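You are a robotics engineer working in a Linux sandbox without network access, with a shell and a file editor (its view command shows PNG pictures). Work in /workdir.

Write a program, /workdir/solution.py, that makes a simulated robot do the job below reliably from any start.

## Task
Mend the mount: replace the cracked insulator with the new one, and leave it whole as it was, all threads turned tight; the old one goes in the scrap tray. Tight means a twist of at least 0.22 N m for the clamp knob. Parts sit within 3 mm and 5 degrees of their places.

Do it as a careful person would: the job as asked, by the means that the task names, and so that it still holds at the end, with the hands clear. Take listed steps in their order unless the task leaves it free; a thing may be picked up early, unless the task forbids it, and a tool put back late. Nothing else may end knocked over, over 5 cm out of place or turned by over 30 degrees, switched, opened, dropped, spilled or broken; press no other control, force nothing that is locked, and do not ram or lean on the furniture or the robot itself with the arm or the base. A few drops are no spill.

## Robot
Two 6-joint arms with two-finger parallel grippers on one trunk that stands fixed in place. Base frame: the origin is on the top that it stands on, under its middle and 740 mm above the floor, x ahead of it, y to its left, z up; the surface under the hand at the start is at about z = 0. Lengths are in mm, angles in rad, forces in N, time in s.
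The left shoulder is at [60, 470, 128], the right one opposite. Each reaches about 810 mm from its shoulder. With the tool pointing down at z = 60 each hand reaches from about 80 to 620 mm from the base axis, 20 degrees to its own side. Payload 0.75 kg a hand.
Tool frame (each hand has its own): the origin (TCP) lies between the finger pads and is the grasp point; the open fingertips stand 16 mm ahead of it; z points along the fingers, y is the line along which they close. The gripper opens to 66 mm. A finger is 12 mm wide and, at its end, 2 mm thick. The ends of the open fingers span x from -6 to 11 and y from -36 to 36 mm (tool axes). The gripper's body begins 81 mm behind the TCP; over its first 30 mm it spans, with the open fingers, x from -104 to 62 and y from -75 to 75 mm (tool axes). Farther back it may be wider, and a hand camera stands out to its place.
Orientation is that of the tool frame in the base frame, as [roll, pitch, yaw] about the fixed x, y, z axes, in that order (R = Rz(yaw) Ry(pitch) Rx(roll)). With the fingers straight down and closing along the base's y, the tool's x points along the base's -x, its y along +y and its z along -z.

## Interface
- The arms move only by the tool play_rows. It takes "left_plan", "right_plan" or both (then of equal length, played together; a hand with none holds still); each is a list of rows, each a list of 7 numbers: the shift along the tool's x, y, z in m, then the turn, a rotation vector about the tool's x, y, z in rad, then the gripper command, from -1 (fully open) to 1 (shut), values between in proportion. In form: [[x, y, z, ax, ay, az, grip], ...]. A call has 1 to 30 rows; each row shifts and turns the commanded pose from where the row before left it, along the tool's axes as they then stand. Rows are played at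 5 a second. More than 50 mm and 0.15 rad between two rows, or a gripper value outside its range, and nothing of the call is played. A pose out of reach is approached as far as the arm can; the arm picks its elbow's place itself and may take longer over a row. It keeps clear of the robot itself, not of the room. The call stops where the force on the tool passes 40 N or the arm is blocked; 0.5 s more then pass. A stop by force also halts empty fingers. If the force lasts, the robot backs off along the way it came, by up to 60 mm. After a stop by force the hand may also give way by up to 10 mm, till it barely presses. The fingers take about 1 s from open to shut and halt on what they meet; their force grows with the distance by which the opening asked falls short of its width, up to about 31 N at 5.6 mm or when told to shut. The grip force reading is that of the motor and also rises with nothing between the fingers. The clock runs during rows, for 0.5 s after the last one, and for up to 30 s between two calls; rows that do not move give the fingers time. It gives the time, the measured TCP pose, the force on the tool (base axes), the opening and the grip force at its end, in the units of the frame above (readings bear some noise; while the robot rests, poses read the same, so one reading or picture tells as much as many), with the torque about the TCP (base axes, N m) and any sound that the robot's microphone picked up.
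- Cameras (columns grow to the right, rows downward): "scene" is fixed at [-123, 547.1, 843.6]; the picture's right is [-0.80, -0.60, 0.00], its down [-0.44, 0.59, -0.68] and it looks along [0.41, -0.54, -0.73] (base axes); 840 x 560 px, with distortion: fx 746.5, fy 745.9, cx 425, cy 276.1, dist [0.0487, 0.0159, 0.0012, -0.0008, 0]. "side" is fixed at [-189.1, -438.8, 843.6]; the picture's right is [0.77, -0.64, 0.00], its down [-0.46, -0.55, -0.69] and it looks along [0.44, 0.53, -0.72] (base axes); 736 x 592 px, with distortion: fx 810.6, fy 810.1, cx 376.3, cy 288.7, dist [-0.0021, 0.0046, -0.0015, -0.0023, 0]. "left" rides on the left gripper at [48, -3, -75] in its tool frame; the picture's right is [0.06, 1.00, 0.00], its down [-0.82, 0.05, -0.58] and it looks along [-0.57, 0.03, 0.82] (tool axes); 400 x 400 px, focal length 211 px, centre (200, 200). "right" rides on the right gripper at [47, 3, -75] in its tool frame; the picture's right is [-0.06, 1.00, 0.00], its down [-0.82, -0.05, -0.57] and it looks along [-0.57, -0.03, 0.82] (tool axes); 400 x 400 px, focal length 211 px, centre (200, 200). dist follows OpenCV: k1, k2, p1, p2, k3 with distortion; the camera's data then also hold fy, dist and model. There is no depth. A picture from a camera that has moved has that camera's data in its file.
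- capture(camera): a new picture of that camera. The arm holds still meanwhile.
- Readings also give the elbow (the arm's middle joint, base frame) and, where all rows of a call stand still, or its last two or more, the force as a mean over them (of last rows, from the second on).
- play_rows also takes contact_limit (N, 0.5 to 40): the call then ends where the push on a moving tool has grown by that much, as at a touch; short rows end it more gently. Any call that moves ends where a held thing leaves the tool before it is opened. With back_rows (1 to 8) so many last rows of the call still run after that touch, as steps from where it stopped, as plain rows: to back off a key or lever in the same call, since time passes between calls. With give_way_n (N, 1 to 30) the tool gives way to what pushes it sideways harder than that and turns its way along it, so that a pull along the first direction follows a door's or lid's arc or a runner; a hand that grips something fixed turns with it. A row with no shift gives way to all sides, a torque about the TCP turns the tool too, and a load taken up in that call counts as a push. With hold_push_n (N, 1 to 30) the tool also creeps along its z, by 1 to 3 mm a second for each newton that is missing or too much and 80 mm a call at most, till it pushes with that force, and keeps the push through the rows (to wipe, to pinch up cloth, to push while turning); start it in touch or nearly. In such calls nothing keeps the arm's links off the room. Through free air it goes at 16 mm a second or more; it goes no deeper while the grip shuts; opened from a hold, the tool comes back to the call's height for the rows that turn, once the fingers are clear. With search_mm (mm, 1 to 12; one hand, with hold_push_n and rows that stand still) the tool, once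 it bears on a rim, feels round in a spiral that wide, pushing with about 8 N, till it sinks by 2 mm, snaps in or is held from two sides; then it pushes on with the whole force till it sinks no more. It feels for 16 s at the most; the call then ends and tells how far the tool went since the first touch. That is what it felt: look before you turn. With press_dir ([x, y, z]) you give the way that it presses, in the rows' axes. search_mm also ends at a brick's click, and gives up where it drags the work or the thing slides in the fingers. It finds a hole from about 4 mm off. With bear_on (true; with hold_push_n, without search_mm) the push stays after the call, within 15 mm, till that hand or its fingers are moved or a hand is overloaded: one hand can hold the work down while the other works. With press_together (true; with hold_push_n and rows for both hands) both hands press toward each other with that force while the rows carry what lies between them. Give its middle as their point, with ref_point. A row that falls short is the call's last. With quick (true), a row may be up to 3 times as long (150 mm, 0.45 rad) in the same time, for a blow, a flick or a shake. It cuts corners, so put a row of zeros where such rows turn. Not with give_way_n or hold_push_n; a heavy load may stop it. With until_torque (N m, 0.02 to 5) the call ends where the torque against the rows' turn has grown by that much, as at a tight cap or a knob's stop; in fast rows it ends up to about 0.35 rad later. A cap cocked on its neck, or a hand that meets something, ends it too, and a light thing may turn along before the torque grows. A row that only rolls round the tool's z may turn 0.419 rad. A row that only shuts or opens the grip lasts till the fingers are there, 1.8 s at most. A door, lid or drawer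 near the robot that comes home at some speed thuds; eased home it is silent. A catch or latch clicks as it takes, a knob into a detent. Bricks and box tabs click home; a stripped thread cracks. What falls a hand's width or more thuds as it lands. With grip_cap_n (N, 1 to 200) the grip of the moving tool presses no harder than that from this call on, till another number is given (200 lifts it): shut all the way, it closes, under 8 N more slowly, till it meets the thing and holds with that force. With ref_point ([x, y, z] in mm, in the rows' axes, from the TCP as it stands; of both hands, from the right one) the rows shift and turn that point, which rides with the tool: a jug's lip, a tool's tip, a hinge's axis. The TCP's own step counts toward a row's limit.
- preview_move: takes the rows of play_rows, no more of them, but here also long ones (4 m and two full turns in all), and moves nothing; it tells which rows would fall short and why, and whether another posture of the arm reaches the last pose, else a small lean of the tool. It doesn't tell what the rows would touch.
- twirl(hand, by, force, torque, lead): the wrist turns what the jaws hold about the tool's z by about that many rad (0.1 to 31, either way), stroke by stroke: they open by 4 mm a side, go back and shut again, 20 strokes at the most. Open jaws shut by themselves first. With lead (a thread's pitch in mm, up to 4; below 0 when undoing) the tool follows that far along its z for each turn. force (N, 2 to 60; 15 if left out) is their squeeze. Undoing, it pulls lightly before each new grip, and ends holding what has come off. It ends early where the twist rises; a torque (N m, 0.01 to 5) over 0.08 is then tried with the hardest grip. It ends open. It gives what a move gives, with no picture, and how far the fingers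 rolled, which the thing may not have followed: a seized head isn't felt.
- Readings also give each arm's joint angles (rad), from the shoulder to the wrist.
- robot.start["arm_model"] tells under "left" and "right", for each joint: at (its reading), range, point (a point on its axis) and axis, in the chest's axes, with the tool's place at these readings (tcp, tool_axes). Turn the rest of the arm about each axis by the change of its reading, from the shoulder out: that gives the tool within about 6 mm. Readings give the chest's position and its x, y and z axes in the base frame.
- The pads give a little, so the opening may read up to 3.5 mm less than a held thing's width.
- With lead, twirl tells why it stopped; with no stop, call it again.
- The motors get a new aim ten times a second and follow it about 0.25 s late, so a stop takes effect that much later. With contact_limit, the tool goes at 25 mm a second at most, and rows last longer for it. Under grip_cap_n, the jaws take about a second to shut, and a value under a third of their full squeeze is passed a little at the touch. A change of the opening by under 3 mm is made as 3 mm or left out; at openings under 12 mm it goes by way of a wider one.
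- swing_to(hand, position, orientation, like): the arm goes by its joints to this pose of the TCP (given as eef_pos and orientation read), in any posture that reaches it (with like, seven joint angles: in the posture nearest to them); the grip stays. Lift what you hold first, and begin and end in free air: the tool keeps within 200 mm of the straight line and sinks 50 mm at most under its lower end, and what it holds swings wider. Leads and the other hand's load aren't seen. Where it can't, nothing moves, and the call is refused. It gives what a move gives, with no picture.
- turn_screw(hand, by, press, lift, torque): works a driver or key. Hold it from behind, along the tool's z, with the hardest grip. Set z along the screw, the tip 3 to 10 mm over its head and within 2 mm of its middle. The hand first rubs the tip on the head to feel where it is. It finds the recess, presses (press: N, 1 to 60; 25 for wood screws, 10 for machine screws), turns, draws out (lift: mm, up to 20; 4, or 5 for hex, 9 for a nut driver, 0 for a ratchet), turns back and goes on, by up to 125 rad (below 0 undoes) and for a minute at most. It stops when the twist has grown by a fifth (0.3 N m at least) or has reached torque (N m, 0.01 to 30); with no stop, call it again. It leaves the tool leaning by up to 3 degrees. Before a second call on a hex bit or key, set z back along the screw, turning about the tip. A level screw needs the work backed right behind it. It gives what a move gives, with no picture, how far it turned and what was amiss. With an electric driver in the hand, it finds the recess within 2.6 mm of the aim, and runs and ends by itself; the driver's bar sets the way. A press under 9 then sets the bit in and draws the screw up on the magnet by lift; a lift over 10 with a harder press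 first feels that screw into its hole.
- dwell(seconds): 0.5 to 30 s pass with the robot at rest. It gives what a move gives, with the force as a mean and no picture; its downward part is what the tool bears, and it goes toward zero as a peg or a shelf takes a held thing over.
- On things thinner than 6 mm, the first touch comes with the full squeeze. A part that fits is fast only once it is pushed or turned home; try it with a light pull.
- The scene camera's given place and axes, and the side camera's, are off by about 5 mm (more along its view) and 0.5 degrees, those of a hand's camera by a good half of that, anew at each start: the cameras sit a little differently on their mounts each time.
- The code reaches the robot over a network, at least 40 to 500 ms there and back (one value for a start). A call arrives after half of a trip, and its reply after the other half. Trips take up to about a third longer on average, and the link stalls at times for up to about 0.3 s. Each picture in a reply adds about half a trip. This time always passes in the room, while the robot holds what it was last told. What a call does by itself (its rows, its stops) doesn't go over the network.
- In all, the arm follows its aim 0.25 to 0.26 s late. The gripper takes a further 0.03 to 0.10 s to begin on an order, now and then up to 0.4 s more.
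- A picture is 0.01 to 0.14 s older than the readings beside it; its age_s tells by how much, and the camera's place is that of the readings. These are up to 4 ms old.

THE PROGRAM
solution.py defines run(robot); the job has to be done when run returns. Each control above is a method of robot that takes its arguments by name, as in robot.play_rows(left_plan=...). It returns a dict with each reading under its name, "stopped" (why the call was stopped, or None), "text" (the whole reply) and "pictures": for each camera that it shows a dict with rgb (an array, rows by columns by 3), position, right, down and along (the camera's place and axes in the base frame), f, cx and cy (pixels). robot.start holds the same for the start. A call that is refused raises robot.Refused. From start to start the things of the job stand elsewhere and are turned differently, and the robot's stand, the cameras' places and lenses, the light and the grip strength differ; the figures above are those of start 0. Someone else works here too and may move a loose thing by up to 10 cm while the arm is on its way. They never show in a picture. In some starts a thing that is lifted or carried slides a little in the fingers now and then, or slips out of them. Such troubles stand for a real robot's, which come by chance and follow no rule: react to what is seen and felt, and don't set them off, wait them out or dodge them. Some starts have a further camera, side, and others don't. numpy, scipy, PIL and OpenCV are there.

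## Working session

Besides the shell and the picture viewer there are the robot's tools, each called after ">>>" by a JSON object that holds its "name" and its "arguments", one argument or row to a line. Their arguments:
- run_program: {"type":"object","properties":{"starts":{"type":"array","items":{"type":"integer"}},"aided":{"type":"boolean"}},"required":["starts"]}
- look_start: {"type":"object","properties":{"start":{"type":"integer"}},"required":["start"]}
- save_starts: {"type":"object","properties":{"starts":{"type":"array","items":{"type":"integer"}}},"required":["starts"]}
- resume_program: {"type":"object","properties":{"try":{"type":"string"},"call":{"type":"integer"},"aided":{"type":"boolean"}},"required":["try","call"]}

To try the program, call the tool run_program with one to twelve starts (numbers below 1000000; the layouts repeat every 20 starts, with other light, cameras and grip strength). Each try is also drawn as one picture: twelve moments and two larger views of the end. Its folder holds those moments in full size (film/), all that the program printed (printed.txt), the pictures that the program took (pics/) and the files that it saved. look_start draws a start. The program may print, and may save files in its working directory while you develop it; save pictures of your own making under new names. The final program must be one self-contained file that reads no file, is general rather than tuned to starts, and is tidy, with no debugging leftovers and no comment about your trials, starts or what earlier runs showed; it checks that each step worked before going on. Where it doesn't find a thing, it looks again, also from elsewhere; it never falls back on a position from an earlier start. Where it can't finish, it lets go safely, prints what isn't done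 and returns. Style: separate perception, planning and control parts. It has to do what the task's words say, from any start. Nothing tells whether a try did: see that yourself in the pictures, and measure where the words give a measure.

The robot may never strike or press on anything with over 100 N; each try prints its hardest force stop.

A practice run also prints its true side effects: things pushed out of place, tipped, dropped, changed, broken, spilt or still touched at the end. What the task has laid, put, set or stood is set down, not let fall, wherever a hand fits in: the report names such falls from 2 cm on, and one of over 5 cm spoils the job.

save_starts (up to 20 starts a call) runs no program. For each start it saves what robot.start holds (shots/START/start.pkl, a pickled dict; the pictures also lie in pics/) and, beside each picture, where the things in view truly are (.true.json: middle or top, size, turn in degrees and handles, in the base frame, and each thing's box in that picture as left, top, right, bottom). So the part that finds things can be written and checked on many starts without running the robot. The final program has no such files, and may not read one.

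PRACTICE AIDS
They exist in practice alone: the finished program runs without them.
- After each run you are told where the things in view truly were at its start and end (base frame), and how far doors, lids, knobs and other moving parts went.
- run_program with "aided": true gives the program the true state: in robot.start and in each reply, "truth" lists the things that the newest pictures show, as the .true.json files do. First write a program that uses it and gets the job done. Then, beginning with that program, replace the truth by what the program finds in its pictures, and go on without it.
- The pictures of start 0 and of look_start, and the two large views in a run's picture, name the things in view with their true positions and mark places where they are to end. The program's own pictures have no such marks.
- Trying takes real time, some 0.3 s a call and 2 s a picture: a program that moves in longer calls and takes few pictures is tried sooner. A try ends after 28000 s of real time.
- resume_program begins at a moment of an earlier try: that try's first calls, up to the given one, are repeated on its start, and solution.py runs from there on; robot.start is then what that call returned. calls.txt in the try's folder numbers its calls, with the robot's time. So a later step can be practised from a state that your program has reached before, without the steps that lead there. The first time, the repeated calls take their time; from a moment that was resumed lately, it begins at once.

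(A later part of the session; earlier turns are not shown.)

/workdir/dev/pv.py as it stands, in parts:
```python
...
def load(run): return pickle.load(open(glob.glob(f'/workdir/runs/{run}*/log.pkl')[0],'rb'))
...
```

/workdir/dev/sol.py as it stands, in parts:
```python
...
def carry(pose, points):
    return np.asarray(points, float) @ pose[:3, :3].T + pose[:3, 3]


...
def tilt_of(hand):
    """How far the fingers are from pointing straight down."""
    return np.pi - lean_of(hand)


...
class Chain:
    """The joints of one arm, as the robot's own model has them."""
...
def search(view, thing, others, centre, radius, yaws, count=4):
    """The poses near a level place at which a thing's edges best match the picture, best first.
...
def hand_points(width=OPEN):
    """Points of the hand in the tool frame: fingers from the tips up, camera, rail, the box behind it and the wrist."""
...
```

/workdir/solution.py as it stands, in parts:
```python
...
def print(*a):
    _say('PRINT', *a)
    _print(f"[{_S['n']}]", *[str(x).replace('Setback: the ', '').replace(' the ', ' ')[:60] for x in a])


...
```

```bash
cd /workdir; cat src/0_head.py; cat src/5_control.py
```

```text
"""Replace the cracked insulator of the electrode mount.

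The mount is a plate with two studs. Each stud bears an insulator, both pass
through the feed bar and the holder, and a knob clamps each of them.

Parts of this file: geometry, shapes, perception, planning, control, the job.
Lengths are in mm and angles in rad. Poses are 4 x 4 matrices in the base frame.
"""
import re
from collections import namedtuple
from contextlib import contextmanager
from functools import lru_cache, partial

import cv2
import numpy as np
from scipy import ndimage
from scipy.optimize import least_squares
from scipy.spatial.transform import Rotation


# =============================================================================
# Geometry
# =============================================================================

def rotation(vector):
    return cv2.Rodrigues(np.asarray(vector, float))[0]


def rotation_vector(matrix):
    return Rotation.from_matrix(matrix).as_rotvec()


def squared_up(axes):
    """The rotation whose columns are nearest to these three axes."""
    u, _, v = np.linalg.svd(np.array(axes, float).T)
    return u @ v


def frame(axes, origin):
    pose = np.eye(4)
    pose[:3, :3], pose[:3, 3] = axes, origin
    return pose


def shift(x, y, z):
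    return frame(np.eye(3), (x, y, z))


def turn(x, y, z):
    return frame(rotation((x, y, z)), (0, 0, 0))


def upright(x, y, z, yaw=0.0):
    return frame(rotation((0, 0, yaw)), (x, y, z))


def inverse(pose):
    return frame(pose[:3, :3].T, -pose[:3, :3].T @ pose[:3, 3])


def carry(pose, points):
    return np.asarray(points, float) @ pose[:3, :3].T + pose[:3, 3]


def from_twist(twist):
    return frame(rotation(twist[3:]), twist[:3])


def to_twist(pose):
    return np.r_[pose[:3, 3], rotation_vector(pose[:3, :3])]


def nudged(pose, twist):
    """The pose shifted and turned about its own origin, along the base axes."""
    return frame(rotation(twist[3:]) @ pose[:3, :3], pose[:3, 3] + twist[:3])


def between(start, end, share):
    """The pose at that share of the straight way from start to end."""
    return start @ from_twist(share * to_twist(inverse(start) @ end))


def yaw_of(pose):
    return np.arctan2(pose[1, 0], pose[0, 0])


def lean_of(pose):
    return np.arccos(np.clip(pose[2, 2], -1, 1))


def wrapped(angle, period=2 * np.pi):
    return (angle + period / 2) % period - period / 2


def heading(angle):
    return np.array([np.cos(angle), np.sin(angle), 0.0])


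def apart(first, second):
    """Level distance between two poses."""
    return np.linalg.norm(first[:2, 3] - second[:2, 3])


def distance_to_ways(point, start, ends):
    """Level distance of a point from each straight way between a start and these ends."""
    offset, ways = (point - start)[:2], (ends - start)[:, :2]
    shares = np.clip(ways @ offset / ((ways ** 2).sum(1) + 1e-9), 0, 1)
    return np.linalg.norm(offset - shares[:, None] * ways, axis=1)


def unit(vectors):
    return vectors / (np.linalg.norm(vectors, axis=-1, keepdims=True) + 1e-12)


def spread(*deviations):
    """A covariance matrix with these standard deviations."""
    return np.diag(np.square(np.hstack(deviations).astype(float)))


def in_own_axes(covariance, pose):
    """The covariance of a pose's shift and turn, restated from the axes that it is given in to its own."""
    axes = np.kron(np.eye(2), pose[:3, :3].T)
    return axes @ covariance @ axes.T


FINGERS_DOWN = turn(0, np.pi, 0)


def hand_down(x, y, z, yaw):
    return upright(x, y, z, yaw) @ FINGERS_DOWN


def tilt_of(hand):
    """How far the fingers are from pointing straight down."""
    return np.pi - lean_of(hand)


def hand_yaw(pose):
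    """The yaw of a hand whose fingers close along a level line, however it is pitched."""
    return np.arctan2(-pose[0, 1], pose[1, 1])


def raised(pose, by):
    return shift(0, 0, by) @ pose


def at_height(pose, z):
    return raised(pose, z - pose[2, 3])


class Chain:
    """The joints of one arm, as the robot's own model has them."""

    REACH, NEAREST, MOST_SPIN = 585.0, 145.0, 2.85

    def __init__(self, model, chest):
        moving = [number for number, (low, high) in enumerate(model["range"]) if high > low]
        self.rest = np.array(model["at"])[moving]
        self.pivots = np.array(model["point"])[moving] + chest
        self.axes = unit(np.array(model["axis"])[moving])
        self.tool = frame(squared_up(model["tool_axes"]), np.array(model["tcp"]) + chest)
        self.shoulder = self.pivots[1]
        self.hand_length = np.linalg.norm(self.tool[:3, 3] - self.pivots[4])

    def forward(self, joints):
        """The tool's pose, and how it moves with each joint."""
        pose, axes, pivots = np.eye(4), [], []
        for axis, pivot, angle in zip(self.axes, self.pivots, joints - self.rest):
            axes.append(pose[:3, :3] @ axis)
            pivots.append(carry(pose, pivot))
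            turned = rotation(axis * angle)
            pose = pose @ frame(turned, pivot - turned @ pivot)
        pose = pose @ self.tool
        return pose, np.c_[np.cross(axes, pose[:3, 3] - pivots), axes].T

    def solve(self, goal):
        """The joint angles for a pose, with the elbow up and the wrist not flipped."""
        joints = self.rest.copy()
        joints[0] = self.bearing(goal[:3, 3]) * np.sign(self.axes[0, 2])
        joints[5] = -self.spin(goal[:3, 3], hand_yaw(goal)) * np.sign(self.axes[5] @ self.tool[:3, 2])
        for _ in range(40):
            pose, slopes = self.forward(joints)
            miss = np.r_[goal[:3, 3] - pose[:3, 3], rotation_vector(goal[:3, :3] @ pose[:3, :3].T)]
            step = np.linalg.lstsq(slopes, miss, rcond=None)[0]
            joints += step / max(1, abs(step).max() / 0.3)
            if abs(step).max() < 1e-4:
                break
        return joints

    def bearing(self, points):
        return np.arctan2(points[..., 1] - self.shoulder[1], points[..., 0] - self.shoulder[0])

    def spin(self, points, yaw):
        """How far the last joint has to roll for a hand at these points to have this yaw."""
        return wrapped(yaw - self.bearing(points))

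    def slack(self, points, fingers=(0, 0, -1)):
        """How far within the arm's reach these places of the TCP are; below 0 they are out of it."""
        wrist = points - self.hand_length * np.asarray(fingers) - self.shoulder
        return np.minimum(self.REACH - np.linalg.norm(wrist, axis=-1),
                          np.linalg.norm(wrist[..., :2], axis=-1) - self.NEAREST)

    def lifted(self, pose, z):
        """The pose raised to this height, or as near to it as the arm reaches."""
        wrist = pose[:3, 3] - self.hand_length * pose[:3, 2] - self.shoulder
        headroom = np.sqrt(max(0, self.REACH ** 2 - wrist[:2] @ wrist[:2])) - wrist[2]
        return raised(pose, max(0, min(z - pose[2, 3], headroom)))

    def can_take(self, pose):
        """Whether the hand gets to this pose, with the wrist neither at a stop nor nearly straight."""
        if self.slack(pose[:3, 3], pose[:3, 2]) < 0:
            return False
        if tilt_of(pose) < 0.1:
            return abs(self.spin(pose[:3, 3], hand_yaw(pose))) < self.MOST_SPIN
        twist, bend, spin = self.solve(pose)[3:]
        return abs(twist) < 1.2 and 0.5 < bend < 2.0 and abs(spin) < self.MOST_SPIN


# =============================================================================
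# Control
# =============================================================================

class Setback(Exception):
    """A step went wrong and may be tried again."""


class Failure(Exception):
    """The job cannot go on."""


class Lag:
    """How far each soft joint rests from its command: a sag, and a friction against the way it last went.

    A small Kalman filter for each joint learns the sag, and by what factor the friction is off.
    """

    FRICTION = np.array([2.5, 4, 8, 2.5, 4, 3]) * 1e-3
    FRICTION_PER_MM = np.array([0, 3.4, 0, 0, 0, 0]) * 1e-5   # it grows as the arm reaches out
    NOISE = 0.0025

    def __init__(self, chain):
        self.chain = chain
        self.state = np.tile((0.0, 1.0), (6, 1))
        self.covariance = np.tile(spread(0.01, 0.3), (6, 1, 1))

    def _terms(self, joints, way):
        reach = np.linalg.norm(self.chain.forward(joints)[0][:2, 3] - self.chain.shoulder[:2])
        return np.c_[np.ones(6), way * (self.FRICTION + reach * self.FRICTION_PER_MM)]

    def command_for(self, joints, way=0):
        """The commanded pose at which the joints stop at these angles, each coming the way of its sign."""
        return self.chain.forward(joints + (self._terms(joints, way) * self.state).sum(1))[0]

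    def moved(self, distance):
        self.covariance += spread(min(0.015, 0.001 + 5e-5 * distance), 0.01)

    def learn(self, joints, lag, change):
        """Take in the lag after a move through free air that changed the joints by so much."""
        slid = abs(change) > 0.003
        beyond_sag = lag - self.state[:, 0]
        terms = self._terms(joints, np.sign(np.where(slid, change, beyond_sag)))
        telling = slid | (abs(beyond_sag) > abs(terms[:, 1] * self.state[:, 1]))
        link = np.einsum("jab,jb->ja", self.covariance, terms)
        gain = link * (telling / ((link * terms).sum(1) + self.NOISE ** 2))[:, None]
        self.state += gain * (lag - (terms * self.state).sum(1))[:, None]
        self.state[:, 1] = np.clip(self.state[:, 1], 0.3, 2.5)
        self.covariance -= gain[:, :, None] * link[:, None, :]


class Arm:
    """One arm. Its commands make up for the lag of its joints."""

    RUN_UP = np.array([14, 48, 33, 18, 33, 20]) * 1e-3   # enough to get each joint sliding
    BEARING_FORCE = 26.0                                 # N upward; more than the joints' friction feigns

    def __init__(self, robot, side):
        self.robot, self.side = robot, side
        start = robot.start
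        self.chain = Chain(start["arm_model"][side], np.array(start["chest position"]))
        self.lag = Lag(self.chain)
        measured = self._read(start)
        self.hand_eye = HandEye(self.chain, inverse(measured) @ View(start["pictures"][side]).pose)
        # At rest, the shoulder hangs a little below a command that has the fingers straight down.
        droop = self.chain.forward(self.joints)[1][3:, 1] @ np.cross(measured[:3, 2], (0, 0, -1))
        self.command = self.chain.forward(self.joints + (0, droop, 0, 0, 0, 0))[0]
        self.home = hand_down(self.chain.shoulder[0] + 215, self.chain.shoulder[1], 305, 0)
        self.opening = OPEN
        self.load, self.grasp = None, None

    @property
    def pose(self):
        return self.hand_eye.tool(self.joints)

    def _read(self, reply):
        self.reply = reply
        self.width = reply[self.side + "_width"]
        self.force, self.torque = (np.array(reply[self.side + name]) for name in ("_wrist_force", "_torque"))
        axes = Rotation.from_euler("xyz", reply[self.side + "_orientation"]).as_matrix()
        pose = frame(axes, reply[self.side + "_eef_pos"])
        self.joints = self.chain.solve(pose)
        return pose

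    def _play(self, poses, **limits):
        """Send the command through these poses, a row each. Gives why it was stopped, if it was."""
        joints_before, stopped = self.joints, None
        for first in range(0, len(poses), 30):
            stops = [self.command, *poses[first:first + 30]]
            steps = [to_twist(inverse(a) @ b) / (1000, 1000, 1000, 1, 1, 1) for a, b in zip(stops, stops[1:])]
            rows = [[*step.tolist(), float(1 - 2 * self.opening / OPEN)] for step in steps]
            reply = self.robot.play_rows(**{self.side + "_plan": rows}, **limits)
            self.command = self._command_after(reply["text"], stops, self._read(reply))
            stopped = reply["stopped"] or ("out of reach" if "out of reach" in reply["text"] else None)
            if stopped:
                break
        if self.load and "left the tool" in (stopped or ""):
            self.width = 0.0
        distance = abs(self.joints - joints_before) @ (400, 400, 300, 150, 150, 30)
        self.hand_eye.moved(distance)
        self.lag.moved(distance)
        if self.load:
            self.load.pose = self.pose @ self.grasp
        return stopped

    def _command_after(self, text, stops, measured):
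        """The commanded pose that the robot goes on from, after rows that were to take it through these stops."""
        if "commanded pose is now the measured" in text:
            return measured
        if "lies on the row's line" in text:
            row = int(re.search(r"stopped in row (\d+)", text)[1])
            steps = np.diff(stops[:row + 1], axis=0)[:, :3, 3]
            way = unit(next((step for step in steps[::-1] if abs(step).max() > 1e-3), steps[-1]))
            return shift(*way * (way @ (measured - stops[row])[:3, 3])) @ stops[row]
        return self.lag.command_for(self.joints) if "out of reach" in text else stops[-1]

    def _follow(self, path, free=True, way=None, **limits):
        """Take the joints through these angles. Free is false where the hand may meet something."""
        before = self.joints
        ways = np.clip(np.diff([before, *path], axis=0) * len(path) / 0.002, -1, 1)
        poses = [self.lag.command_for(joints, own if way is None else way) for joints, own in zip(path, ways)]
        stopped = self._play(self._bridged(poses) + poses[-1:] * (1 if free else 2), **limits)
        if free and not stopped:
            if self.force[2] > self.BEARING_FORCE:
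                return "it bears on something"
            change = ways[-1] * abs(self.joints - before) if way is None else way
            self.lag.learn(self.joints, self.chain.solve(self.command) - self.joints, change)
        return stopped

    def _bridged(self, poses):
        """The poses, with more between any two that are too far apart for one row."""
        result = []
        for start, end in zip([self.command, *poses], poses):
            way = to_twist(inverse(start) @ end)
            count = 1 + int(max(np.linalg.norm(way[:3]) / 45, np.linalg.norm(way[3:]) / 0.145))
            result += [between(start, end, (row + 1) / count) for row in range(count)]
        return result

    def aim(self, goal, step=20.0, free=True, **limits):
        """One straight move."""
        start = self.pose
        way = to_twist(inverse(start) @ goal)
        count = 1 + int(max(np.linalg.norm(way[:3]) / step, np.linalg.norm(way[3:]) / 0.12))
        path = [self.hand_eye.joints_for(between(start, goal, (row + 1) / count)) for row in range(count)]
        return self._follow(path, free, **limits)

    def swing(self, goal):
        """One move through free air, with all joints turning evenly."""
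        end = self.hand_eye.joints_for(goal)
        coarse = [self.chain.forward(joints)[0] for joints in np.linspace(self.joints, end, 21)]
        steps = np.array([to_twist(inverse(a) @ b) for a, b in zip(coarse, coarse[1:])])
        count = 1 + int(20 * max(np.linalg.norm(steps[:, :3], axis=1).max() / 25,
                                 np.linalg.norm(steps[:, 3:], axis=1).max() / 0.13))
        self._expect_free(self._follow(np.linspace(self.joints, end, count + 1)[1:]))

    def _expect_free(self, stopped):
        self.check_load()
        if stopped:
            raise Setback(f"the {self.side} hand was stopped ({stopped})")

    def _settle(self, goal):
        """Back off upward and come in again, for joints that stick make no small steps."""
        joints = self.hand_eye.joints_for(goal)
        way = np.sign(self.hand_eye.joints_for(raised(goal, -10)) - joints)
        sideways = self.chain.forward(joints)[1][:3]
        way[[0, 3, 5]] = 1, -np.sign(sideways[:, 0] @ sideways[:, 3]), 1
        shares = (0.6, 1, 1, 0.8, 0.6, 0.4, 0.2, 0)
        return self._follow([joints - share * way * self.RUN_UP for share in shares], way=way)

    def is_at(self, goal, level, height):
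        pose = self.pose
        angle = np.linalg.norm(rotation_vector(goal[:3, :3] @ pose[:3, :3].T))
        return apart(pose, goal) < level and abs(pose[2, 3] - goal[2, 3]) < height and angle < 0.015 * level

    def reach(self, goal, level=0.6, height=1.5, step=20.0, **limits):
        """Go straight to a pose in free air, and correct till the hand is within these distances of it."""
        for attempt in range(6):
            if self.is_at(goal, level, height):
                break
            finely = level < 2 and (attempt > 0 or self.is_at(goal, 4, 4))
            self._expect_free(self._settle(goal) if finely else self.aim(goal, step, **limits))

    def relax(self, rows=2):
        """Stop pushing or pulling."""
        self._play(self._bridged([self.lag.command_for(self.joints)] * rows))

    def set_opening(self, opening):
        self.opening = opening
        self.relax(4)

    def roll(self, angle, step=0.4, lead=0.0, rest=0, **limits):
        """Turn the hand about its fingers' line, anticlockwise as seen from above; it rises by lead a turn."""
        count = 1 + int(abs(angle) / step)
        angles = [*np.linspace(0, angle, count + 1)[1:], *[angle] * rest]
        return self._play([self.command @ shift(0, 0, -lead * a / (2 * np.pi)) @ turn(0, 0, -a) for a in angles],
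                          **limits)

    def holds(self, width):
        return abs(self.width - width) < 4.5

    def check_load(self):
        if self.load and not self.holds(width_held(self.load.shape, self.grasp)):
            thing, self.load = self.load, None
            thing.lost = True
            raise Setback(f"the {thing.name} slipped out of the fingers")
```

```bash
cd /workdir; cat src/1_shapes.py; cat dev/st.py; cat dev/ed.py; cat dev/build.py; cat dev/ts.sh
```

```text
# =============================================================================
# Shapes: what the things look like, each with its origin under its middle
# =============================================================================

# Colour of each stuff beside the bench: red over green, green over blue, brightness.
TINTS = {
    "bench": (0.0, 0.0, 0.0), "blue": (-0.10, -0.22, -0.09), "label": (0.0, 0.0, 0.04),
    "bolt": (-0.02, -0.07, -0.18), "brass": (0.0, 0.10, -0.04), "copper": (0.22, 0.11, -0.05),
    "red": (0.35, 0.0, -0.15), "black": (0.0, 0.0, -0.22), "metal": (0.0, 0.0, 0.02),
    "yellow": (0.10, 0.32, -0.02), "shade": (0.0, 0.0, -0.28), "glaze": (0.0, 0.0, 0.0), "lip": (0.0, 0.0, -0.02),
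}
STUFFS = list(TINTS)
GLAZE = STUFFS.index("glaze")     # mirrors the lamps, so it may have any tint
COPPER = STUFFS.index("copper")   # turns nearly white where a lamp shines back
TINT_TABLE = np.array(list(TINTS.values()))
GLARE_TABLE = np.array(list({**TINTS, "copper": (0.04, 0.07, 0.06)}.values()))


def circle_span(origin, rays, centre, radius, taper=0.0):
    """Where rays enter and leave an upright, endless cylinder or cone with this radius at their origin's height."""
    offset, growth = origin[:2] - centre, taper * rays[:, 2]
    a = (rays[:, :2] ** 2).sum(1) - growth ** 2 + 1e-12
    b = rays[:, :2] @ offset - radius * growth
    square = b * b - a * (offset @ offset - radius ** 2)
    root = np.sqrt(np.maximum(square, 0))
    enter, leave = np.where(square > 0, (-b - root) / a, np.inf), (-b + root) / a
    return np.where((a < 0) & (growth < 0), -np.inf, enter), np.where((a < 0) & (growth > 0), np.inf, leave)


def slab_span(origin, rays, low, high):
    """Where rays enter and leave the space between two values of one coordinate."""
    rays = np.where(abs(rays) < 1e-9, 1e-9, rays)
    first, second = (low - origin) / rays, (high - origin) / rays
    return np.minimum(first, second), np.maximum(first, second)


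def ring(centre, radius, z, step):
    count = max(10, int(2 * np.pi * radius / step))
    angles = np.arange(count) * 2 * np.pi / count
    cos, sin, zero = np.cos(angles), np.sin(angles), np.zeros(count)
    return np.c_[centre[0] + radius * cos, centre[1] + radius * sin, zero + z], np.c_[-sin, cos, zero]


def line(start, end, step):
    start, end = np.asarray(start, float), np.asarray(end, float)
    count = max(1, int(np.linalg.norm(end - start) / step))
    shares = (np.arange(count)[:, None] + 0.5) / count
    return start + shares * (end - start), np.tile(unit(end - start), (count, 1))


def sheet(x_span, y_span, z, step=9.0):
    """Points that cover a rectangle."""
    xs, ys = (np.linspace(low, high, 2 + int((high - low) / step)) for low, high in (x_span, y_span))
    return np.array([(x, y, z) for x in xs for y in ys])


class Prism:
    """An upright solid with holes through it. Only a crisp one has edges to measure."""

    def __init__(self, stuff, low, high, at=(0, 0), holes=(), crisp=True, ends=None):
        self.stuff, self.ends, self.low, self.high = STUFFS.index(stuff), STUFFS.index(ends or stuff), low, high
        self.at, self.holes, self.crisp = np.array(at, float), holes, crisp

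    def hit(self, origin, rays):
        """How far along each ray it is met, and the stuff seen there."""
        side_in, side_out = self.span(origin, rays)
        cap_in, cap_out = slab_span(origin[2], rays[:, 2], self.low, self.high)
        enter, leave = np.maximum(side_in, cap_in), np.minimum(side_out, cap_out)
        depth = np.where((enter < leave) & (enter > 0), enter, np.inf)
        stuff = np.where(cap_in > side_in, self.ends, self.stuff)
        for centre in self.holes:
            hole_in, hole_out = circle_span(origin, rays, np.array(centre), HOLE_RADIUS)
            inside = (hole_in < depth) & (depth < hole_out)
            depth = np.where(inside, np.where(hole_out < leave, hole_out, np.inf), depth)
            stuff[inside] = STUFFS.index("shade")
        return depth, stuff

    def edges(self, eye, step):
        """Points and tangents of the lines that may show as edges from the eye."""
        face = self.high if eye[2] > self.high else self.low
        rims = [ring(centre, HOLE_RADIUS, face, step / 2) for centre in self.holes]
        return rims + self.outline(eye, step)

    def skin(self):
        """Points on its faces, but for those round its holes."""
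        levels = np.linspace(self.low, self.high, 2 + int((self.high - self.low) / 15))
        points = np.vstack([self.section(z) for z in levels])
        for centre in self.holes:
            points = points[np.linalg.norm(points[:, :2] - centre, axis=1) > 2 * HOLE_RADIUS]
        return points


class Block(Prism):
    def __init__(self, stuff, size, low, high, **more):
        super().__init__(stuff, low, high, **more)
        self.half = np.array(size) / 2

    def span(self, origin, rays):
        enter, leave = slab_span(origin[:2], rays[:, :2], self.at - self.half, self.at + self.half)
        return enter.max(1), leave.min(1)

    def section(self, z):
        return sheet(*np.c_[self.at - self.half, self.at + self.half], z)

    def outline(self, eye, step):
        corners = self.at + self.half * np.array([(-1, -1), (1, -1), (1, 1), (-1, 1)])
        levels = (self.low, self.high) if self.high - self.low > 1 else (self.high,)
        lines = [line((*corners[k - 1], z), (*corners[k], z), step) for k in range(4) for z in levels]
        return lines + [line((*corner, self.low), (*corner, self.high), step) for corner in corners]


class Post(Prism):
    """A cylinder, or a cone whose radius grows by taper with the height."""

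    def __init__(self, stuff, radius, low, high, taper=0.0, **more):
        super().__init__(stuff, low, high, **more)
        self.radius, self.taper = radius, taper

    def radius_at(self, z):
        return self.radius + self.taper * (z - self.low)

    def span(self, origin, rays):
        return circle_span(origin, rays, self.at, self.radius_at(origin[2]), self.taper)

    def section(self, z):
        return ring(self.at, self.radius_at(z), z, 5)[0]

    def outline(self, eye, step):
        levels = (self.low, self.high) if self.high - self.low > 1 else (self.high,)
        lines = [ring(self.at, self.radius_at(z), z, min(step, self.radius / 3)) for z in levels]
        offset = eye[:2] - self.at
        if np.linalg.norm(offset) > abs(self.radius_at(eye[2])) and len(levels) > 1:
            for side in (-1, 1):
                way = heading(np.arctan2(offset[1], offset[0])
                              + side * np.arccos(self.radius_at(eye[2]) / np.linalg.norm(offset)))
                lines.append(line(*(np.r_[self.at, z] + self.radius_at(z) * way for z in levels), step))
        return lines


class Shape:
    """A thing's solids and its size: across (x), along (y) and upward (z).

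    Rests are the angles about x at which it may lie. Grip_z is the height of the TCP when it is held upright,
    and holds are the places along it at which it hangs in the fingers without turning.
    Roughness is how far its true outline strays from that of its solids.
    """

    def __init__(self, solids, size, rests=(0,), grip_z=None, holds=(0,), is_round=False, roughness=0.0):
        self.solids, self.size, self.rests, self.is_round = solids, np.array(size), rests, is_round
        self.grip_z, self.holds, self.roughness = grip_z, holds, roughness
        self.middle = np.array([0, 0, size[2] / 2])
        self.skin = np.unique(np.vstack([solid.skin() for solid in solids]).round(2), axis=0)
        self.radius = np.linalg.norm(self.skin - self.middle, axis=1).max() + 1

    def grounded(self, pose):
        """The pose shifted till its middle is over the origin and its lowest point at z = 0."""
        return shift(*-carry(pose, self.middle)[:2], -carry(pose, self.skin)[:, 2].min()) @ pose


HOLE_RADIUS = 5.9
RIB, GROOVE = 20.5, 14.6   # radii of an insulator
STUD_PLACES = (-55.0, 55.0)
BAR_HOLES = [(0, y) for y in STUD_PLACES]
PLATE_TOP, BAR_SEAT, HOLDER_SEAT, KNOB_SEAT, STUD_TOP = 15.0, 60.0, 68.0, 82.0, 90.5
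TRAY_FLOOR = 4.0
UPRIGHT, ON_HUB, ON_SIDE, UPSIDE_DOWN = 0.0, 0.91, np.pi / 2, np.pi


def insulator(stuff):
    levels, radii = np.linspace(0, 45, 9), np.resize((RIB, GROOVE), 9)
    tapers = np.diff(radii) / np.diff(levels)
    cones = [Post(stuff, *sizes, holes=[(0, 0)], ends="glaze") for sizes in zip(radii, levels, levels[1:], tapers)]
    return Shape(cones, (41, 41, 45), (UPRIGHT, ON_SIDE), 43.0, is_round=True)


PLATE = Shape(
    [Block("blue", (100, 220), 0, PLATE_TOP), Block("label", (13, 61), PLATE_TOP, 15.2, at=(-40, 0))]
    + [Post("bolt", 3.7, PLATE_TOP, 15.4, at=(x, y)) for x in (-38, 38) for y in (-98, 98)]
    + [Post("brass", 5.0, PLATE_TOP, STUD_TOP - 0.7, at=(0, y)) for y in STUD_PLACES],
    (100, 220, PLATE_TOP))
SOUND_INSULATOR, CRACKED_INSULATOR = insulator("red"), insulator("black")
BAR = Shape([Block("copper", (30, 170), 0, 8, holes=BAR_HOLES)], (30, 170, 8), (UPRIGHT,), 17.5, (0, -15, 15, -30, 30))
HOLDER = Shape(
    [Block("metal", (42, 150), 0, 14, holes=BAR_HOLES)]
    + [Block("lip", (5, 40), 14, 22, at=(x, 0), ends="metal") for x in (-18.5, 18.5)],
    (42, 150, 22), (UPRIGHT, ON_SIDE, UPSIDE_DOWN), 18.5, (0, -30, 30, -45, 45, -60, 60))
KNOB = Shape([Post("black", 18.0, 10, 24, taper=-0.065, ends="glaze"), Post("black", 10.0, 0, 10, crisp=False)],
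             (36, 36, 24), (UPRIGHT, ON_HUB, ON_SIDE, UPSIDE_DOWN), 22.0, is_round=True, roughness=0.5)
TRAY = Shape(
    [Block("yellow", (117, 147), 0, TRAY_FLOOR)]
    + [Block("yellow", (5, 147), 0, 34.5, at=(x, 0)) for x in (-56, 56)]
    + [Block("yellow", (117, 5), 0, 34.5, at=(0, y)) for y in (-71, 71)],
    (120, 150, 35))


class Thing:
    """A thing on the bench, and where it is believed to be."""

    def __init__(self, name, shape, pose=None):
        self.name, self.shape, self.pose = name, shape, np.eye(4) if pose is None else pose
        self.seat = None         # its pose on the mount, if it is a part of it
        self.mounted = False     # it is on the studs
        self.lost = False        # it is no longer at its pose
        self.last_grasp = None   # how a long part was held when it came off

    def at(self, pose):
        return Thing(self.name, self.shape, pose)

    def middle(self):
        return carry(self.pose, self.shape.middle)

    def skin(self):
        return carry(self.pose, self.shape.skin)

    def top(self):
        return self.skin()[:, 2].max()

    def bottom(self):
        return self.skin()[:, 2].min()


def gap_between(first, second):
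    return np.linalg.norm(first.skin()[:, None] - second.skin(), axis=-1).min()


def first_hit(things, eye, rays):
    """For each ray: how far it gets, the stuff that it meets and the number of the thing (-1: none)."""
    depth, ways = np.full(len(rays), np.inf), unit(rays)
    stuff, owner = np.zeros(len(rays), int), np.full(len(rays), -1)
    for number, thing in enumerate(things):
        near = np.flatnonzero(np.linalg.norm(np.cross(ways, thing.middle() - eye), axis=1) < thing.shape.radius)
        local_eye, local_rays = carry(inverse(thing.pose), eye), rays[near] @ thing.pose[:3, :3]
        for solid in thing.shape.solids if len(near) else []:
            met, seen = solid.hit(local_eye, local_rays)
            nearer = met < depth[near]
            depth[near[nearer]], stuff[near[nearer]], owner[near[nearer]] = met[nearer], seen[nearer], number
    return depth, stuff, owner


def heights_at(things, places):
    """How high these things stand at some level places that are near each other."""
    sky = np.r_[places[:, :2].mean(0), 1e6]
    depth = first_hit(things, sky, np.c_[places[:, :2], np.zeros(len(places))] - sky)[0]
    return (1 - np.minimum(depth, 1)) * sky[2]


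def finger_outline(side, width):
    """Corners of a finger in the tool frame, as its camera sees it: back, tip, tip, root."""
    corners = np.array([(13.7, 14.9, -14), (7.4, 2.7, 16), (7.4, 0, 16), (-2.1, 0, 16), (-14.5, 2.9, -24)])
    return (corners + (0, width / 2, 0)) * (1, side, 1)


from pv import *
def state(run,n):
    d=load(run); s=d['start']
    chains={h:Chain(s['arm_model'][h],np.array(s['chest position'])) for h in ('left','right')}
    relief=[e['relief'] for e in d['log'] if 'relief' in e][-1]
    n=[e['n'] for e in d['log'] if 'things' in e and e['n']<=n][-1]
    e,v,T=entry(d,n)
    g=Terrain.ground(relief,[c.shoulder for c in chains.values()])
    return d,chains,relief,g,{t.name+('2' if t.name=='insulator' and k>3 else ''):t for k,t in enumerate(T)},T
def hmap(ter,pts=(),z=1.0):
    h=ter.heights[0]; im=cv2.applyColorMap(np.clip(np.sqrt(h/300)*255,0,255).astype(np.uint8),cv2.COLORMAP_JET)
    for p in pts:
        c=np.round((p[:2]-Terrain.CORNER)/2).astype(int); im[c[0],c[1]]=255
    return im[::-1,::-1]
def truths(d,name):
    last=None
    for e in d['log']:
        for t in e['r'].get('truth') or []:
            if t['name']==name and 'centre' in t:
                k=(t['centre'],t['yaw'],t['tilt'])
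                if k!=last: print(e['n'],k); last=k
def sub(p,*pairs):
    p='/workdir/src/'+p
    s=open(p).read()
    for a,b in pairs:
        assert s.count(a)==1,(p,a,s.count(a))
        s=s.replace(a,b)
    open(p,'w').write(s)
def cut(p,start,end,new):
    p='/workdir/src/'+p
    s=open(p).read()
    assert s.count(start)==1,(start,s.count(start))
    a=s.index(start); b=s.index(end,a) if end else len(s)
    open(p,'w').write(s[:a]+new+s[b:])
import glob,sys
src=''.join(open(f).read() for f in sorted(glob.glob('/workdir/src/[0-9]_*.py'))).rstrip()+'\n'
open('/workdir/dev/sol.py','w').write(src)
if len(sys.argv)>1:
    out=src
    if sys.argv[1]!='final': out+='\n\n'+open('/workdir/dev/tail.py').read()
    if sys.argv[1]=='inject':
        out+=open('/workdir/dev/inject.py').read().replace('SALT_',sys.argv[2]).replace('MOST_',sys.argv[3]).replace('CHANCE_',sys.argv[4] if len(sys.argv)>4 else "dict(knob=.35,holder=.35,bar=.35,insulator=.35)")
    open('/workdir/solution.py','w').write(out)
#!/bin/bash
/workdir/dev/tr.sh $1 $2 $3 | grep -v -E "look (left|right)|on_studs False|^ |find |put_on|take_off|get_clear|RAISED|\] reach|roll" | sed 's/stopped in row//; s/; the commanded pose.*//; s/ foot / f/; s/ tilt / t/' | cut -c1-${4:-170}
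```

```bash
cd /workdir; cat dev/tail.py; cat dev/inject.py; ls runs/026_start3
```

```text
# ---- development logging (not part of the final program)
import pickle as _pk, time as _tm, traceback as _tb
_f = lambda v, p=1: ' '.join(f'{x:.{p}f}' for x in v)
_LOG, _S = [], dict(n=0, depth=0, truth=None, shop=None, t=0)


_TR, _print = open('trace.txt', 'w'), print


def _say(*a):
    _print(f"[{_S['n']:3d}]" + '  ' * _S['depth'], *a, file=_TR, flush=True)


def print(*a):
    _say('PRINT', *a)
    _print(f"[{_S['n']}]", *[str(x).replace('Setback: the ', '').replace(' the ', ' ')[:60] for x in a])


class _Proxy:
    def __init__(s, robot):
        s._r, s.start, s.Refused = robot, robot.start, robot.Refused

    def __getattr__(s, name):
        def call(**kw):
            r = getattr(s._r, name)(**kw)
            _S['n'] += 1
            if 'time' in r: _S['t'] = r['time']
            _LOG.append(dict(kind=name, n=_S['n'], kw=kw, r=r))
            if r.get('truth'):
                _S['truth'] = r['truth']
            if name != 'capture' and (r.get('stopped') or 'sound' in r or 'short' in r['text']):
                _say('!!', r.get('stopped'), '|', r.get('sound'), '|', [l for l in r['text'].split('\n') if not l.startswith(('left', 'right', 'chest', 'time', 'stopped'))])
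            return r
        return call


def _name(x):
    if isinstance(x, Thing): return x.name
    if isinstance(x, Arm): return x.side
    if isinstance(x, np.ndarray) and x.shape == (4, 4): return '(' + _f(x[:3, 3]) + f' yaw {np.degrees(hand_yaw(x)):.0f} lean {np.degrees(lean_of(x)):.1f})'
    if isinstance(x, np.ndarray) and x.ndim == 1: return '[' + _f(x) + ']'
    if isinstance(x, (float, np.floating)): return f'{x:.2f}'
    if isinstance(x, (list, dict)): return f'<{len(x)}>'
    if isinstance(x, View): return 'view'
    return str(x)


def _wrap(cls, name, after=None, before=True):
    old = getattr(cls, name)

    def new(self, *a, **k):
        if before:
            _say(name, *[_name(x) for x in a], *[f'{q}={_name(x)}' for q, x in k.items()])
        _S['depth'] += before
        n0 = _S['n']
        try:
            r = old(self, *a, **k)
        except (Setback, Failure) as e:
            if not getattr(e, 'told', 0):
                e.told = 1; _say('RAISED', type(e).__name__, e)
            raise
        finally:
            _S['depth'] -= before
        if after:
            _S['calls'] = _S['n'] - n0
            after(self, r, *a, **k)
        return r
    setattr(cls, name, new)


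def _true(name, pose):
    key = {'left knob': 'clamp knob', 'right knob': 'clamp knob', 'new insulator': 'insulator', 'feed bar': 'copper feed bar', 'holder': 'electrode holder'}.get(name, name)
    c = [t for t in _S['truth'] or [] if t['name'] == key and 'centre' in t]
    if not c or 'off' not in _S: return ''
    t = min(c, key=lambda t: np.linalg.norm(np.array(t['centre'][:2]) - pose[:2, 3]))
    return f" TRUE {_f(carry(_S['off'], t['centre'])[:2])} foot {t['foot_top_z'][0]} tilt {t['tilt']} yaw {t['yaw']}"


def _err(arm, goal):
    p = arm.pose
    return f"e {_f(p[:3, 3] - goal[:3, 3])} | {_f(np.degrees(rotation_vector(p[:3, :3] @ goal[:3, :3].T)))} F {_f(arm.reply[arm.side + '_wrist_force'], 0)} w {arm.width}"


_fits = []
_fit0 = fit_pose


def fit_pose(view, thing, *a, **k):
    r = _fit0(view, thing, *a, **k)
    _fits.append((thing.name, r))
    del _fits[:-12]
    return r


def _fitstr(name):
    c = [r for n, r in _fits if n == name]
    if name == 'mount': c.sort(key=lambda r: r.count * r.support)
    return f'{name.split()[-1]} {c[-1].support:.2f}/{c[-1].count} d {_f(c[-1].twist[:3])} | {_f(np.degrees(c[-1].twist[3:]))}' if c else ''


def _looked(obs, view, arm):
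    _LOG[-1].update(view_pose=view.pose.copy(), X=arm.hand_eye.camera_on_hand(), width=arm.width, side=arm.side,
                    things=[(t.name, t.pose.copy()) for t in obs.things], load=arm.load and arm.load.name)
    if obs.plate and 'off' not in _S:
        c = [t for t in _S['truth0'] or [] if t['name'] == 'copper feed bar']
        if c: _S['off'] = obs.plate.pose @ shift(-c[0]['centre'][0], -c[0]['centre'][1], 0)
    s = f"look {arm.side} {_name(arm.pose)} {'' if view.shows_mount else 'NO'} {_fitstr('mount')}"
    if arm.load:
        s += f"\n{' ' * (8 + 2 * _S['depth'])}{'' if view.shows_load else 'NO'} {_fitstr(arm.load.name)} grasp {_f(arm.grasp[:3, 3])} at {_name(arm.load.pose)}" + _true(arm.load.name, arm.load.pose)
    _say(s)
    _fits.clear()


_wrap(Observer, 'look', _looked, False)
_wrap(Observer, 'confirm', lambda o, r, view, t, *a: _say('confirm', r, _fitstr(t.name), _name(t.pose), _true(t.name, t.pose)), False)
_wrap(Observer, 'spot', lambda o, r, views, t, *a, **k: _say('spot', t.name, r, _name(t.pose), _true(t.name, t.pose)), False)
_wrap(Observer, 'examine', lambda o, r, views, t: _say('EXAMINE', t.name, f'{r.score:.2f}', _name(r.pose), 'middle', _name(carry(r.pose, t.shape.middle)), _true(t.name, r.pose)), False)
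_wrap(Observer, 'tell_cracked', lambda o, r, views, ins: _say('cracked', r and _name(r.pose), [count_colour(views, old, o.without(old)).tolist() for old in ins]), False)
_wrap(Observer, 'on_studs', lambda o, r, view, t: _say('on_studs', r, _fitstr(t.name), _name(t.pose), _true(t.name, t.pose)), False)
_wrap(Observer, 'spot_mount', lambda o, r, *a: _say('mount', r and _name(o.plate.pose)), False)
_wrap(Observer, 'turns_out_overturned', lambda o, r, v, t: r and _say('OVERTURNED', _name(t.pose), _true(t.name, t.pose)), False)
_wrap(Observer, 'looks_bare', lambda o, r, *a: r or _say('NOT BARE'), False)
_wrap(Observer, 'add_relief', lambda o, r, *a: (_say('relief', len(o.relief)), _LOG[-1].update(relief=o.relief)), False)
_wrap(HandEye, 'learn_fingers', lambda e, r, *a: _say('fingers', e.knows_fingers, _f(e.errors[18:21]), _f(np.degrees(e.errors[21:]), 2)), False)
_wrap(Arm, 'reach', lambda arm, r, goal, *a, **k: _S['calls'] and (len(a) == 0 or a[0] < 1 or _S['calls'] > 3) and _say('reach', _name(goal), f"n={_S['calls']}", _err(arm, goal)), False)
_wrap(Arm, 'aim', lambda arm, r, goal, *a, **k: k.get('free', True) or _say('press', _name(goal), _err(arm, goal)), False)
_wrap(Arm, 'roll', lambda arm, r, angle, *a, **k: arm.opening or _say(f'roll {angle:.2f}', _name(arm.pose), 'F', _f(arm.reply[arm.side + '_wrist_force'], 0), 'T', arm.reply[arm.side + '_torque'], 'w', arm.width), False)
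_l0 = Lag.learn


def _learn(self, joints, lag, change):
    pred = (self._terms(joints, np.sign(change)) * self.state).sum(1)
    _l0(self, joints, lag, change)
    _LOG[-1]['lag'] = dict(joints=joints, lag=lag, change=change, pred=pred, state=self.state.copy())


Lag.learn = _learn
for _n, _v in list(vars(Workshop).items()):
    if callable(_v) and _n not in ('__init__', 'terrain', 'arms_for', 'facing', 'hand_for', 'stroke_range', 'shut_on', 'follows_pull', 'let_go', 'lift', 'persist', 'bearer', 'takers', 'turn_down', 'line_up', 'fetch', 'map_ground', 'nearest_arms', 'views_of', 'sights', 'check_place', 'yaw_at', 'bring', 'grip_knob', 'stand_up', 'righter', 'is_in_place'):
        _wrap(Workshop, _n)
_wrap(Workshop, '__init__', lambda o, r, *a: _S.update(shop=o), False)
_pr0, _pg0 = plan_route, plan_grip


def plan_route(*a):
    r = _pr0(*a)
    if r and len(r) > 2: _say('DETOUR', *[_name(x) for x in r])
    return r


def plan_grip(terrain, chain, thing, facing, **k):
    r = _pg0(terrain, chain, thing, facing, **k)
    if not k and (r is None or r.opening < OPEN or not stands(thing)): _say('GRIP', r and (r.opening, _name(thing.pose @ inverse(r.grasp))))
    return r


_run = run


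def run(robot):
    _S['truth0'] = robot.start.get('truth')
    t0 = _tm.process_time()
    try:
        _run(_Proxy(robot))
    except Exception:
        _say(_tb.format_exc()); print(_tb.format_exc().strip().split('\n')[-1])
    finally:
        print('calls', _S['n'], 'cpu', round(_tm.process_time() - t0))
        _pk.dump(dict(log=_LOG, start=robot.start), open('log.pkl', 'wb'))


# ---- practice only: drops on purpose, to test the recovery
_SALT, _MOST, _CHANCE = SALT_, MOST_, CHANCE_
_I = dict(rng=None, done=0, decided=False, open_from=None)
_lift0, _follow0, _swing0, _get0 = Workshop.lift, Arm._follow, Arm.swing, _Proxy.__getattr__


def _lift(self, arm):
    if _I['rng'] is None:
        _I['rng'] = np.random.default_rng(_SALT + int(abs(self.observer.robot.start['left_eef_pos'][0]) * 1000))
    chance = _CHANCE.get(arm.load.name.split()[-1], 0)
    _I['decided'] = _I['done'] < _MOST and _S['n'] > _I.get('rest', 0) and _I['rng'].random() < chance
    return _lift0(self, arm)


def _swing(self, goal):
    _I['swinging'] = bool(self.load and _I['decided'])
    try:
        return _swing0(self, goal)
    finally:
        _I['swinging'] = False


def _follow(self, path, *a, **k):
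    if _I.get('swinging'):
        _I.update(swinging=False, decided=False, done=_I['done'] + 1, rest=_S['n'] + 70)
        cut = int(_I['rng'].integers(0, len(path)))
        path = list(path[:cut + 4])
        _I['open_from'] = cut
        print(f'DROP {self.load.name} row {cut}')
        _follow0(self, path, *a, **k)
        _I['open_from'] = None
        self.width = 0.0
        return None
    return _follow0(self, path, *a, **k)


def _get(s, name):
    call = _get0(s, name)

    def changed(**kw):
        if name == 'play_rows' and _I['open_from'] is not None:
            for key in kw:
                if key.endswith('_plan'):
                    kw[key] = [r[:6] + [-1.0] if i >= _I['open_from'] else r for i, r in enumerate(kw[key])]
        return call(**kw)
    return changed


Workshop.lift, Arm._follow, Arm.swing, _Proxy.__getattr__ = _lift, _follow, _swing, _get
calls.txt
film
film.png
pics
prev.pkl
printed.txt
solution.py
```

```bash
cd /workdir/dev; python build.py; cat pv.py | head -60; python - <<'E'
import pickle,sys
import numpy as np
from sol import *
d=pickle.load(open('../runs/026_start3/prev.pkl','rb'))
print(d.keys())
out=d['out']
s=d['start']
for h in ('left','right'):
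    m=s['arm_model'][h]
    print(h,np.round(m['point'],0).tolist(),np.round(m['axis'],2).tolist(),m['range'],m['at'],m['tcp'])
from collections import Counter
print(Counter([o[3][:90] for o in out]).most_common(12))
E
tail -50 ../runs/026_start3/solution.py
```

```text
# usage: pv.py run n1 n2 ... [z=..]: pictures of these calls with the believed edges
from dv import *
import sys
SH={'mount':PLATE,'left knob':KNOB,'right knob':KNOB,'clamp knob':KNOB,'insulator':SOUND_INSULATOR,'new insulator':SOUND_INSULATOR,'cracked insulator':CRACKED_INSULATOR,'feed bar':BAR,'holder':HOLDER,'scrap tray':TRAY}
def load(run): return pickle.load(open(glob.glob(f'/workdir/runs/{run}*/log.pkl')[0],'rb'))
def entry(d,n):
    e=[e for e in d['log'] if e['n']==n][0]
    v=View(list(e['r']['pictures'].values())[0])
    if 'view_pose' in e: v.pose=e['view_pose']; v.hide_fingers(e['X'],e['width'])
    return e,v,[Thing(a,SH[a],p) for a,p in e.get('things',[])]
if __name__=='__main__':
    ims=[];d=None;z=1.5;raw=False
    for a in sys.argv[1:]:
        if '_' in a: d=load(a)
        elif a.startswith('z='): z=float(a[2:])
        elif a=='raw': raw=not raw
        else:
            e,v,T=entry(d,int(a)); ims.append(overlay(v,[] if raw else T,z))
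    h=max(i.shape[0] for i in ims); w=max(i.shape[1] for i in ims); c=min(len(ims),max(1,1300//w))
    out=np.zeros((h*((len(ims)+c-1)//c),w*c,3),np.uint8)
    for k,i in enumerate(ims): out[k//c*h:k//c*h+i.shape[0],k%c*w:k%c*w+i.shape[1]]=i
    cv2.imwrite('/workdir/v/m.png',out[...,::-1])
dict_keys(['out', 'start'])
left [[60.0, 470.0, -48.0], [60.0, 470.0, 0.0], [60.0, 470.0, 0.0], [35.0, 485.0, 304.0], [207.0, 384.0, 321.0], [293.0, 334.0, 329.0], [292.0, 335.0, 224.0]] [[0.0, 0.0, -1.0], [0.5, 0.86, 0.0], [0.0, 0.0, 0.0], [0.5, 0.86, 0.0], [-0.86, 0.5, -0.08], [0.5, 0.86, 0.0], [0.01, -0.0, 1.0]] [[-3.05433, 3.05433], [-1.81514, 1.22173], [0.0, 0.0], [0.03491, 3.10669], [-3.05433, 3.05433], [-1.8326, 2.19911], [-3.05433, 3.05433]] [0.52674, -0.29147, 0.00017, 1.78076, 0.0, 1.66173, 0.52657] [291.7, 335.3, 129.2]
right [[60.0, -470.0, -48.0], [60.0, -470.0, 0.0], [60.0, -470.0, 0.0], [18.0, -470.0, 303.0], [207.0, -470.0, 366.0], [302.0, -470.0, 398.0], [301.0, -470.0, 293.0]] [[0.0, 0.0, 1.0], [-0.0, 1.0, 0.0], [0.0, 0.0, 0.0], [-0.0, 1.0, 0.0], [0.95, 0.0, 0.32], [-0.0, 1.0, -0.0], [-0.01, -0.0, -1.0]] [[-3.05433, 3.05433], [-1.81514, 1.22173], [0.0, 0.0], [0.03491, 3.10669], [-3.05433, 3.05433], [-1.8326, 2.19911], [-3.05433, 3.05433]] [0.00105, -0.33545, 0.0, 1.58511, -0.00244, 1.90119, -0.00349] [300.4, -470.2, 197.8]
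[('every row is in reach', 953), ('left hand would fall short: row 5 (row 5: joint 5 at its end (1 is at the shoulder); short', 29), ("right hand would fall short: row 6 (row 6: the arm would meet the robot's body; short by 1", 16), ('left hand would fall short: row 4, 5 (row 4: joint 5 at its end (1 is at the shoulder); sh', 12), ("left hand would fall short: row 6 (row 6: the arm would meet the robot's body; short by 19", 8), ("left hand would fall short: row 6 (row 6: the arm would meet the robot's body; short by 11", 7), ("left hand would fall short: row 6 (row 6: the arm would meet the robot's body; short by 14", 7), ("right hand would fall short: row 6 (row 6: the arm would meet the robot's body; short by 5", 7), ("left hand would fall short: row 6 (row 6: the arm would meet the robot's body; short by 8.", 6), ("left hand would fall short: row 6 (row 6: the arm would meet the robot's body; short by 16", 6), ("left hand would fall short: row 6 (row 6: the arm would meet the robot's body; short by 9.", 6), ("left hand would fall short: row 6 (row 6: the arm would meet the robot's body; short by 13", 5)]
            *((f"screw the {knob.name} tight", partial(shop.screw_on, knob)) for knob in self.knobs),
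            ("see that the cracked insulator is still in the tray", self.check_scrap),
            ("take the hands clear", shop.withdraw),
        ]


def run(robot):
    repair = Repair(robot)
    steps = repair.steps()
    try:
        while steps:
            repair.shop.persist(steps[0][1])
            steps.pop(0)
        print("The mount is mended, and the cracked insulator is in the scrap tray.")
    except (Failure, robot.Refused) as error:
        print(f"Stopped: {error}. Not done: {'; '.join(text for text, _ in steps)}.")
        try:
            repair.shop.persist(repair.shop.give_up)
        except (Failure, robot.Refused) as later:
            print(f"The hands could not be taken clear: {later}.")

import pickle
def run(robot):
    shop = Workshop(robot)
    rng = np.random.default_rng(1)
    out = []
    ter = shop.terrain()
    for arm in shop.arms:
        arm.swing(arm.home)
    for arm, count in zip(shop.arms, (900, 300)):
        c = arm.chain
        k = 0
        while k < count:
            r, a = rng.uniform(90, 270), rng.uniform(-2.5, 1.0) * np.sign(c.shoulder[1])
            p = c.shoulder + r * heading(a)
            hand = hand_down(p[0], p[1], rng.choice([22, 43, 90, 130]), rng.uniform(-np.pi, np.pi)) @ turn(0, rng.choice([0, 0, .26, -.26, .52, -.52, .785, -.785, .785, -.785]), 0)
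            c.NEAREST = 90
            if not c.can_take(hand) or ter.room(carry(hand, hand_points(50))) < 0:
                continue
            k += 1
            j = c.solve(hand)
            path = [arm.command] + [c.forward(q)[0] for q in np.linspace(arm.joints, c.solve(raised(hand, 150)), 6)[1:]] + [hand]
            rows = [[*(to_twist(inverse(a) @ b) / (1000, 1000, 1000, 1, 1, 1)).tolist(), -1.0] for a, b in zip(path, path[1:])]
            try:
                t = robot.preview_move(**{arm.side + '_plan': rows})['text']
            except robot.Refused as e:
                t = 'REFUSED ' + str(e)
            out.append((arm.side, hand, j, t))
    pickle.dump(dict(out=out, start=robot.start), open('prev.pkl', 'wb'))
    print(out[0][3], out[1][3])
```

```bash
cd /workdir/dev; cat > an14.py <<'E'
import pickle,sys
import numpy as np
from sol import *
d=pickle.load(open('../runs/026_start3/prev.pkl','rb'))
out=d['out']; s=d['start']
C={h:Chain(s['arm_model'][h],np.array(s['chest position'])) for h in ('left','right')}
rows=[]
for side,hand,j,t in out:
    c=C[side]
    bad=bool(re.search(r"row 6: the arm would meet",t))
    other=('fall short' in t) and not bad
    if other: continue
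    wrist=hand[:3,3]-c.hand_length*hand[:3,2]-c.shoulder
    r=np.linalg.norm((hand[:3,3]-c.shoulder)[:2])
    # clearance of hand points from shoulder axis
    pts=carry(hand,hand_points(66))
    rr=np.linalg.norm((pts-c.shoulder)[:,:2],axis=1)
    rows.append((bad,j[2],r,np.linalg.norm(wrist[:2]),np.linalg.norm(wrist),hand[2,3],rr.min(),j[1],j[0],j[5],np.degrees(tilt_of(hand)),j[3],j[4]))
R=np.array(rows,float)
b=R[:,0]>0
print(len(R),b.sum())
names='elbow r wr wd z rrmin j1 j0 spin tilt j3 j4'.split()
for k,n in enumerate(names,1):
    print(n,'bad',np.percentile(R[b,k],[0,5,50,95,100]).round(2),'good',np.percentile(R[~b,k],[0,5,50,95,100]).round(2))
import matplotlib
E
python an14.py 2>&1 | tail -20
```

```text
1147 194
elbow bad [2.32 2.44 2.66 2.85 2.93] good [1.87 2.08 2.41 2.71 2.88]
r bad [ 99.1  112.51 148.04 190.73 241.1 ] good [ 90.5  136.66 212.19 263.03 269.86]
wr bad [100.48 119.29 168.79 251.58 274.93] good [ 90.5  125.   227.76 337.98 402.54]
wd bad [122.63 145.77 200.77 263.18 296.38] good [138.01 187.05 270.08 356.1  406.29]
z bad [22. 22. 43. 90. 90.] good [ 22.  22.  90. 130. 130.]
rrmin bad [ 43.97  52.48  78.77 110.1  164.17] good [ 23.04  60.69 135.19 201.64 243.23]
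j1 bad [-0.8  -0.65 -0.35  0.03  0.17] good [-0.95 -0.74 -0.24  0.24  0.46]
j0 bad [-1.82 -1.23  0.48  2.5   2.9 ] good [-1.73 -0.94  0.71  2.34  2.93]
spin bad [-2.85 -2.72 -0.28  2.62  2.83] good [-2.85 -2.6  -0.02  2.59  2.85]
tilt bad [ 0.    0.   29.79 44.98 44.98] good [ 0.    0.   29.79 44.98 44.98]
j3 bad [-1.2  -0.8  -0.    0.8   1.19] good [-1.14 -0.73 -0.    0.76  1.18]
j4 bad [0.5  0.73 1.12 1.55 1.62] good [0.5  0.74 1.23 1.63 1.74]
Traceback (most recent call last):
  File "/workdir/dev/an14.py", line 25, in <module>
    import matplotlib
ModuleNotFoundError: No module named 'matplotlib'
```

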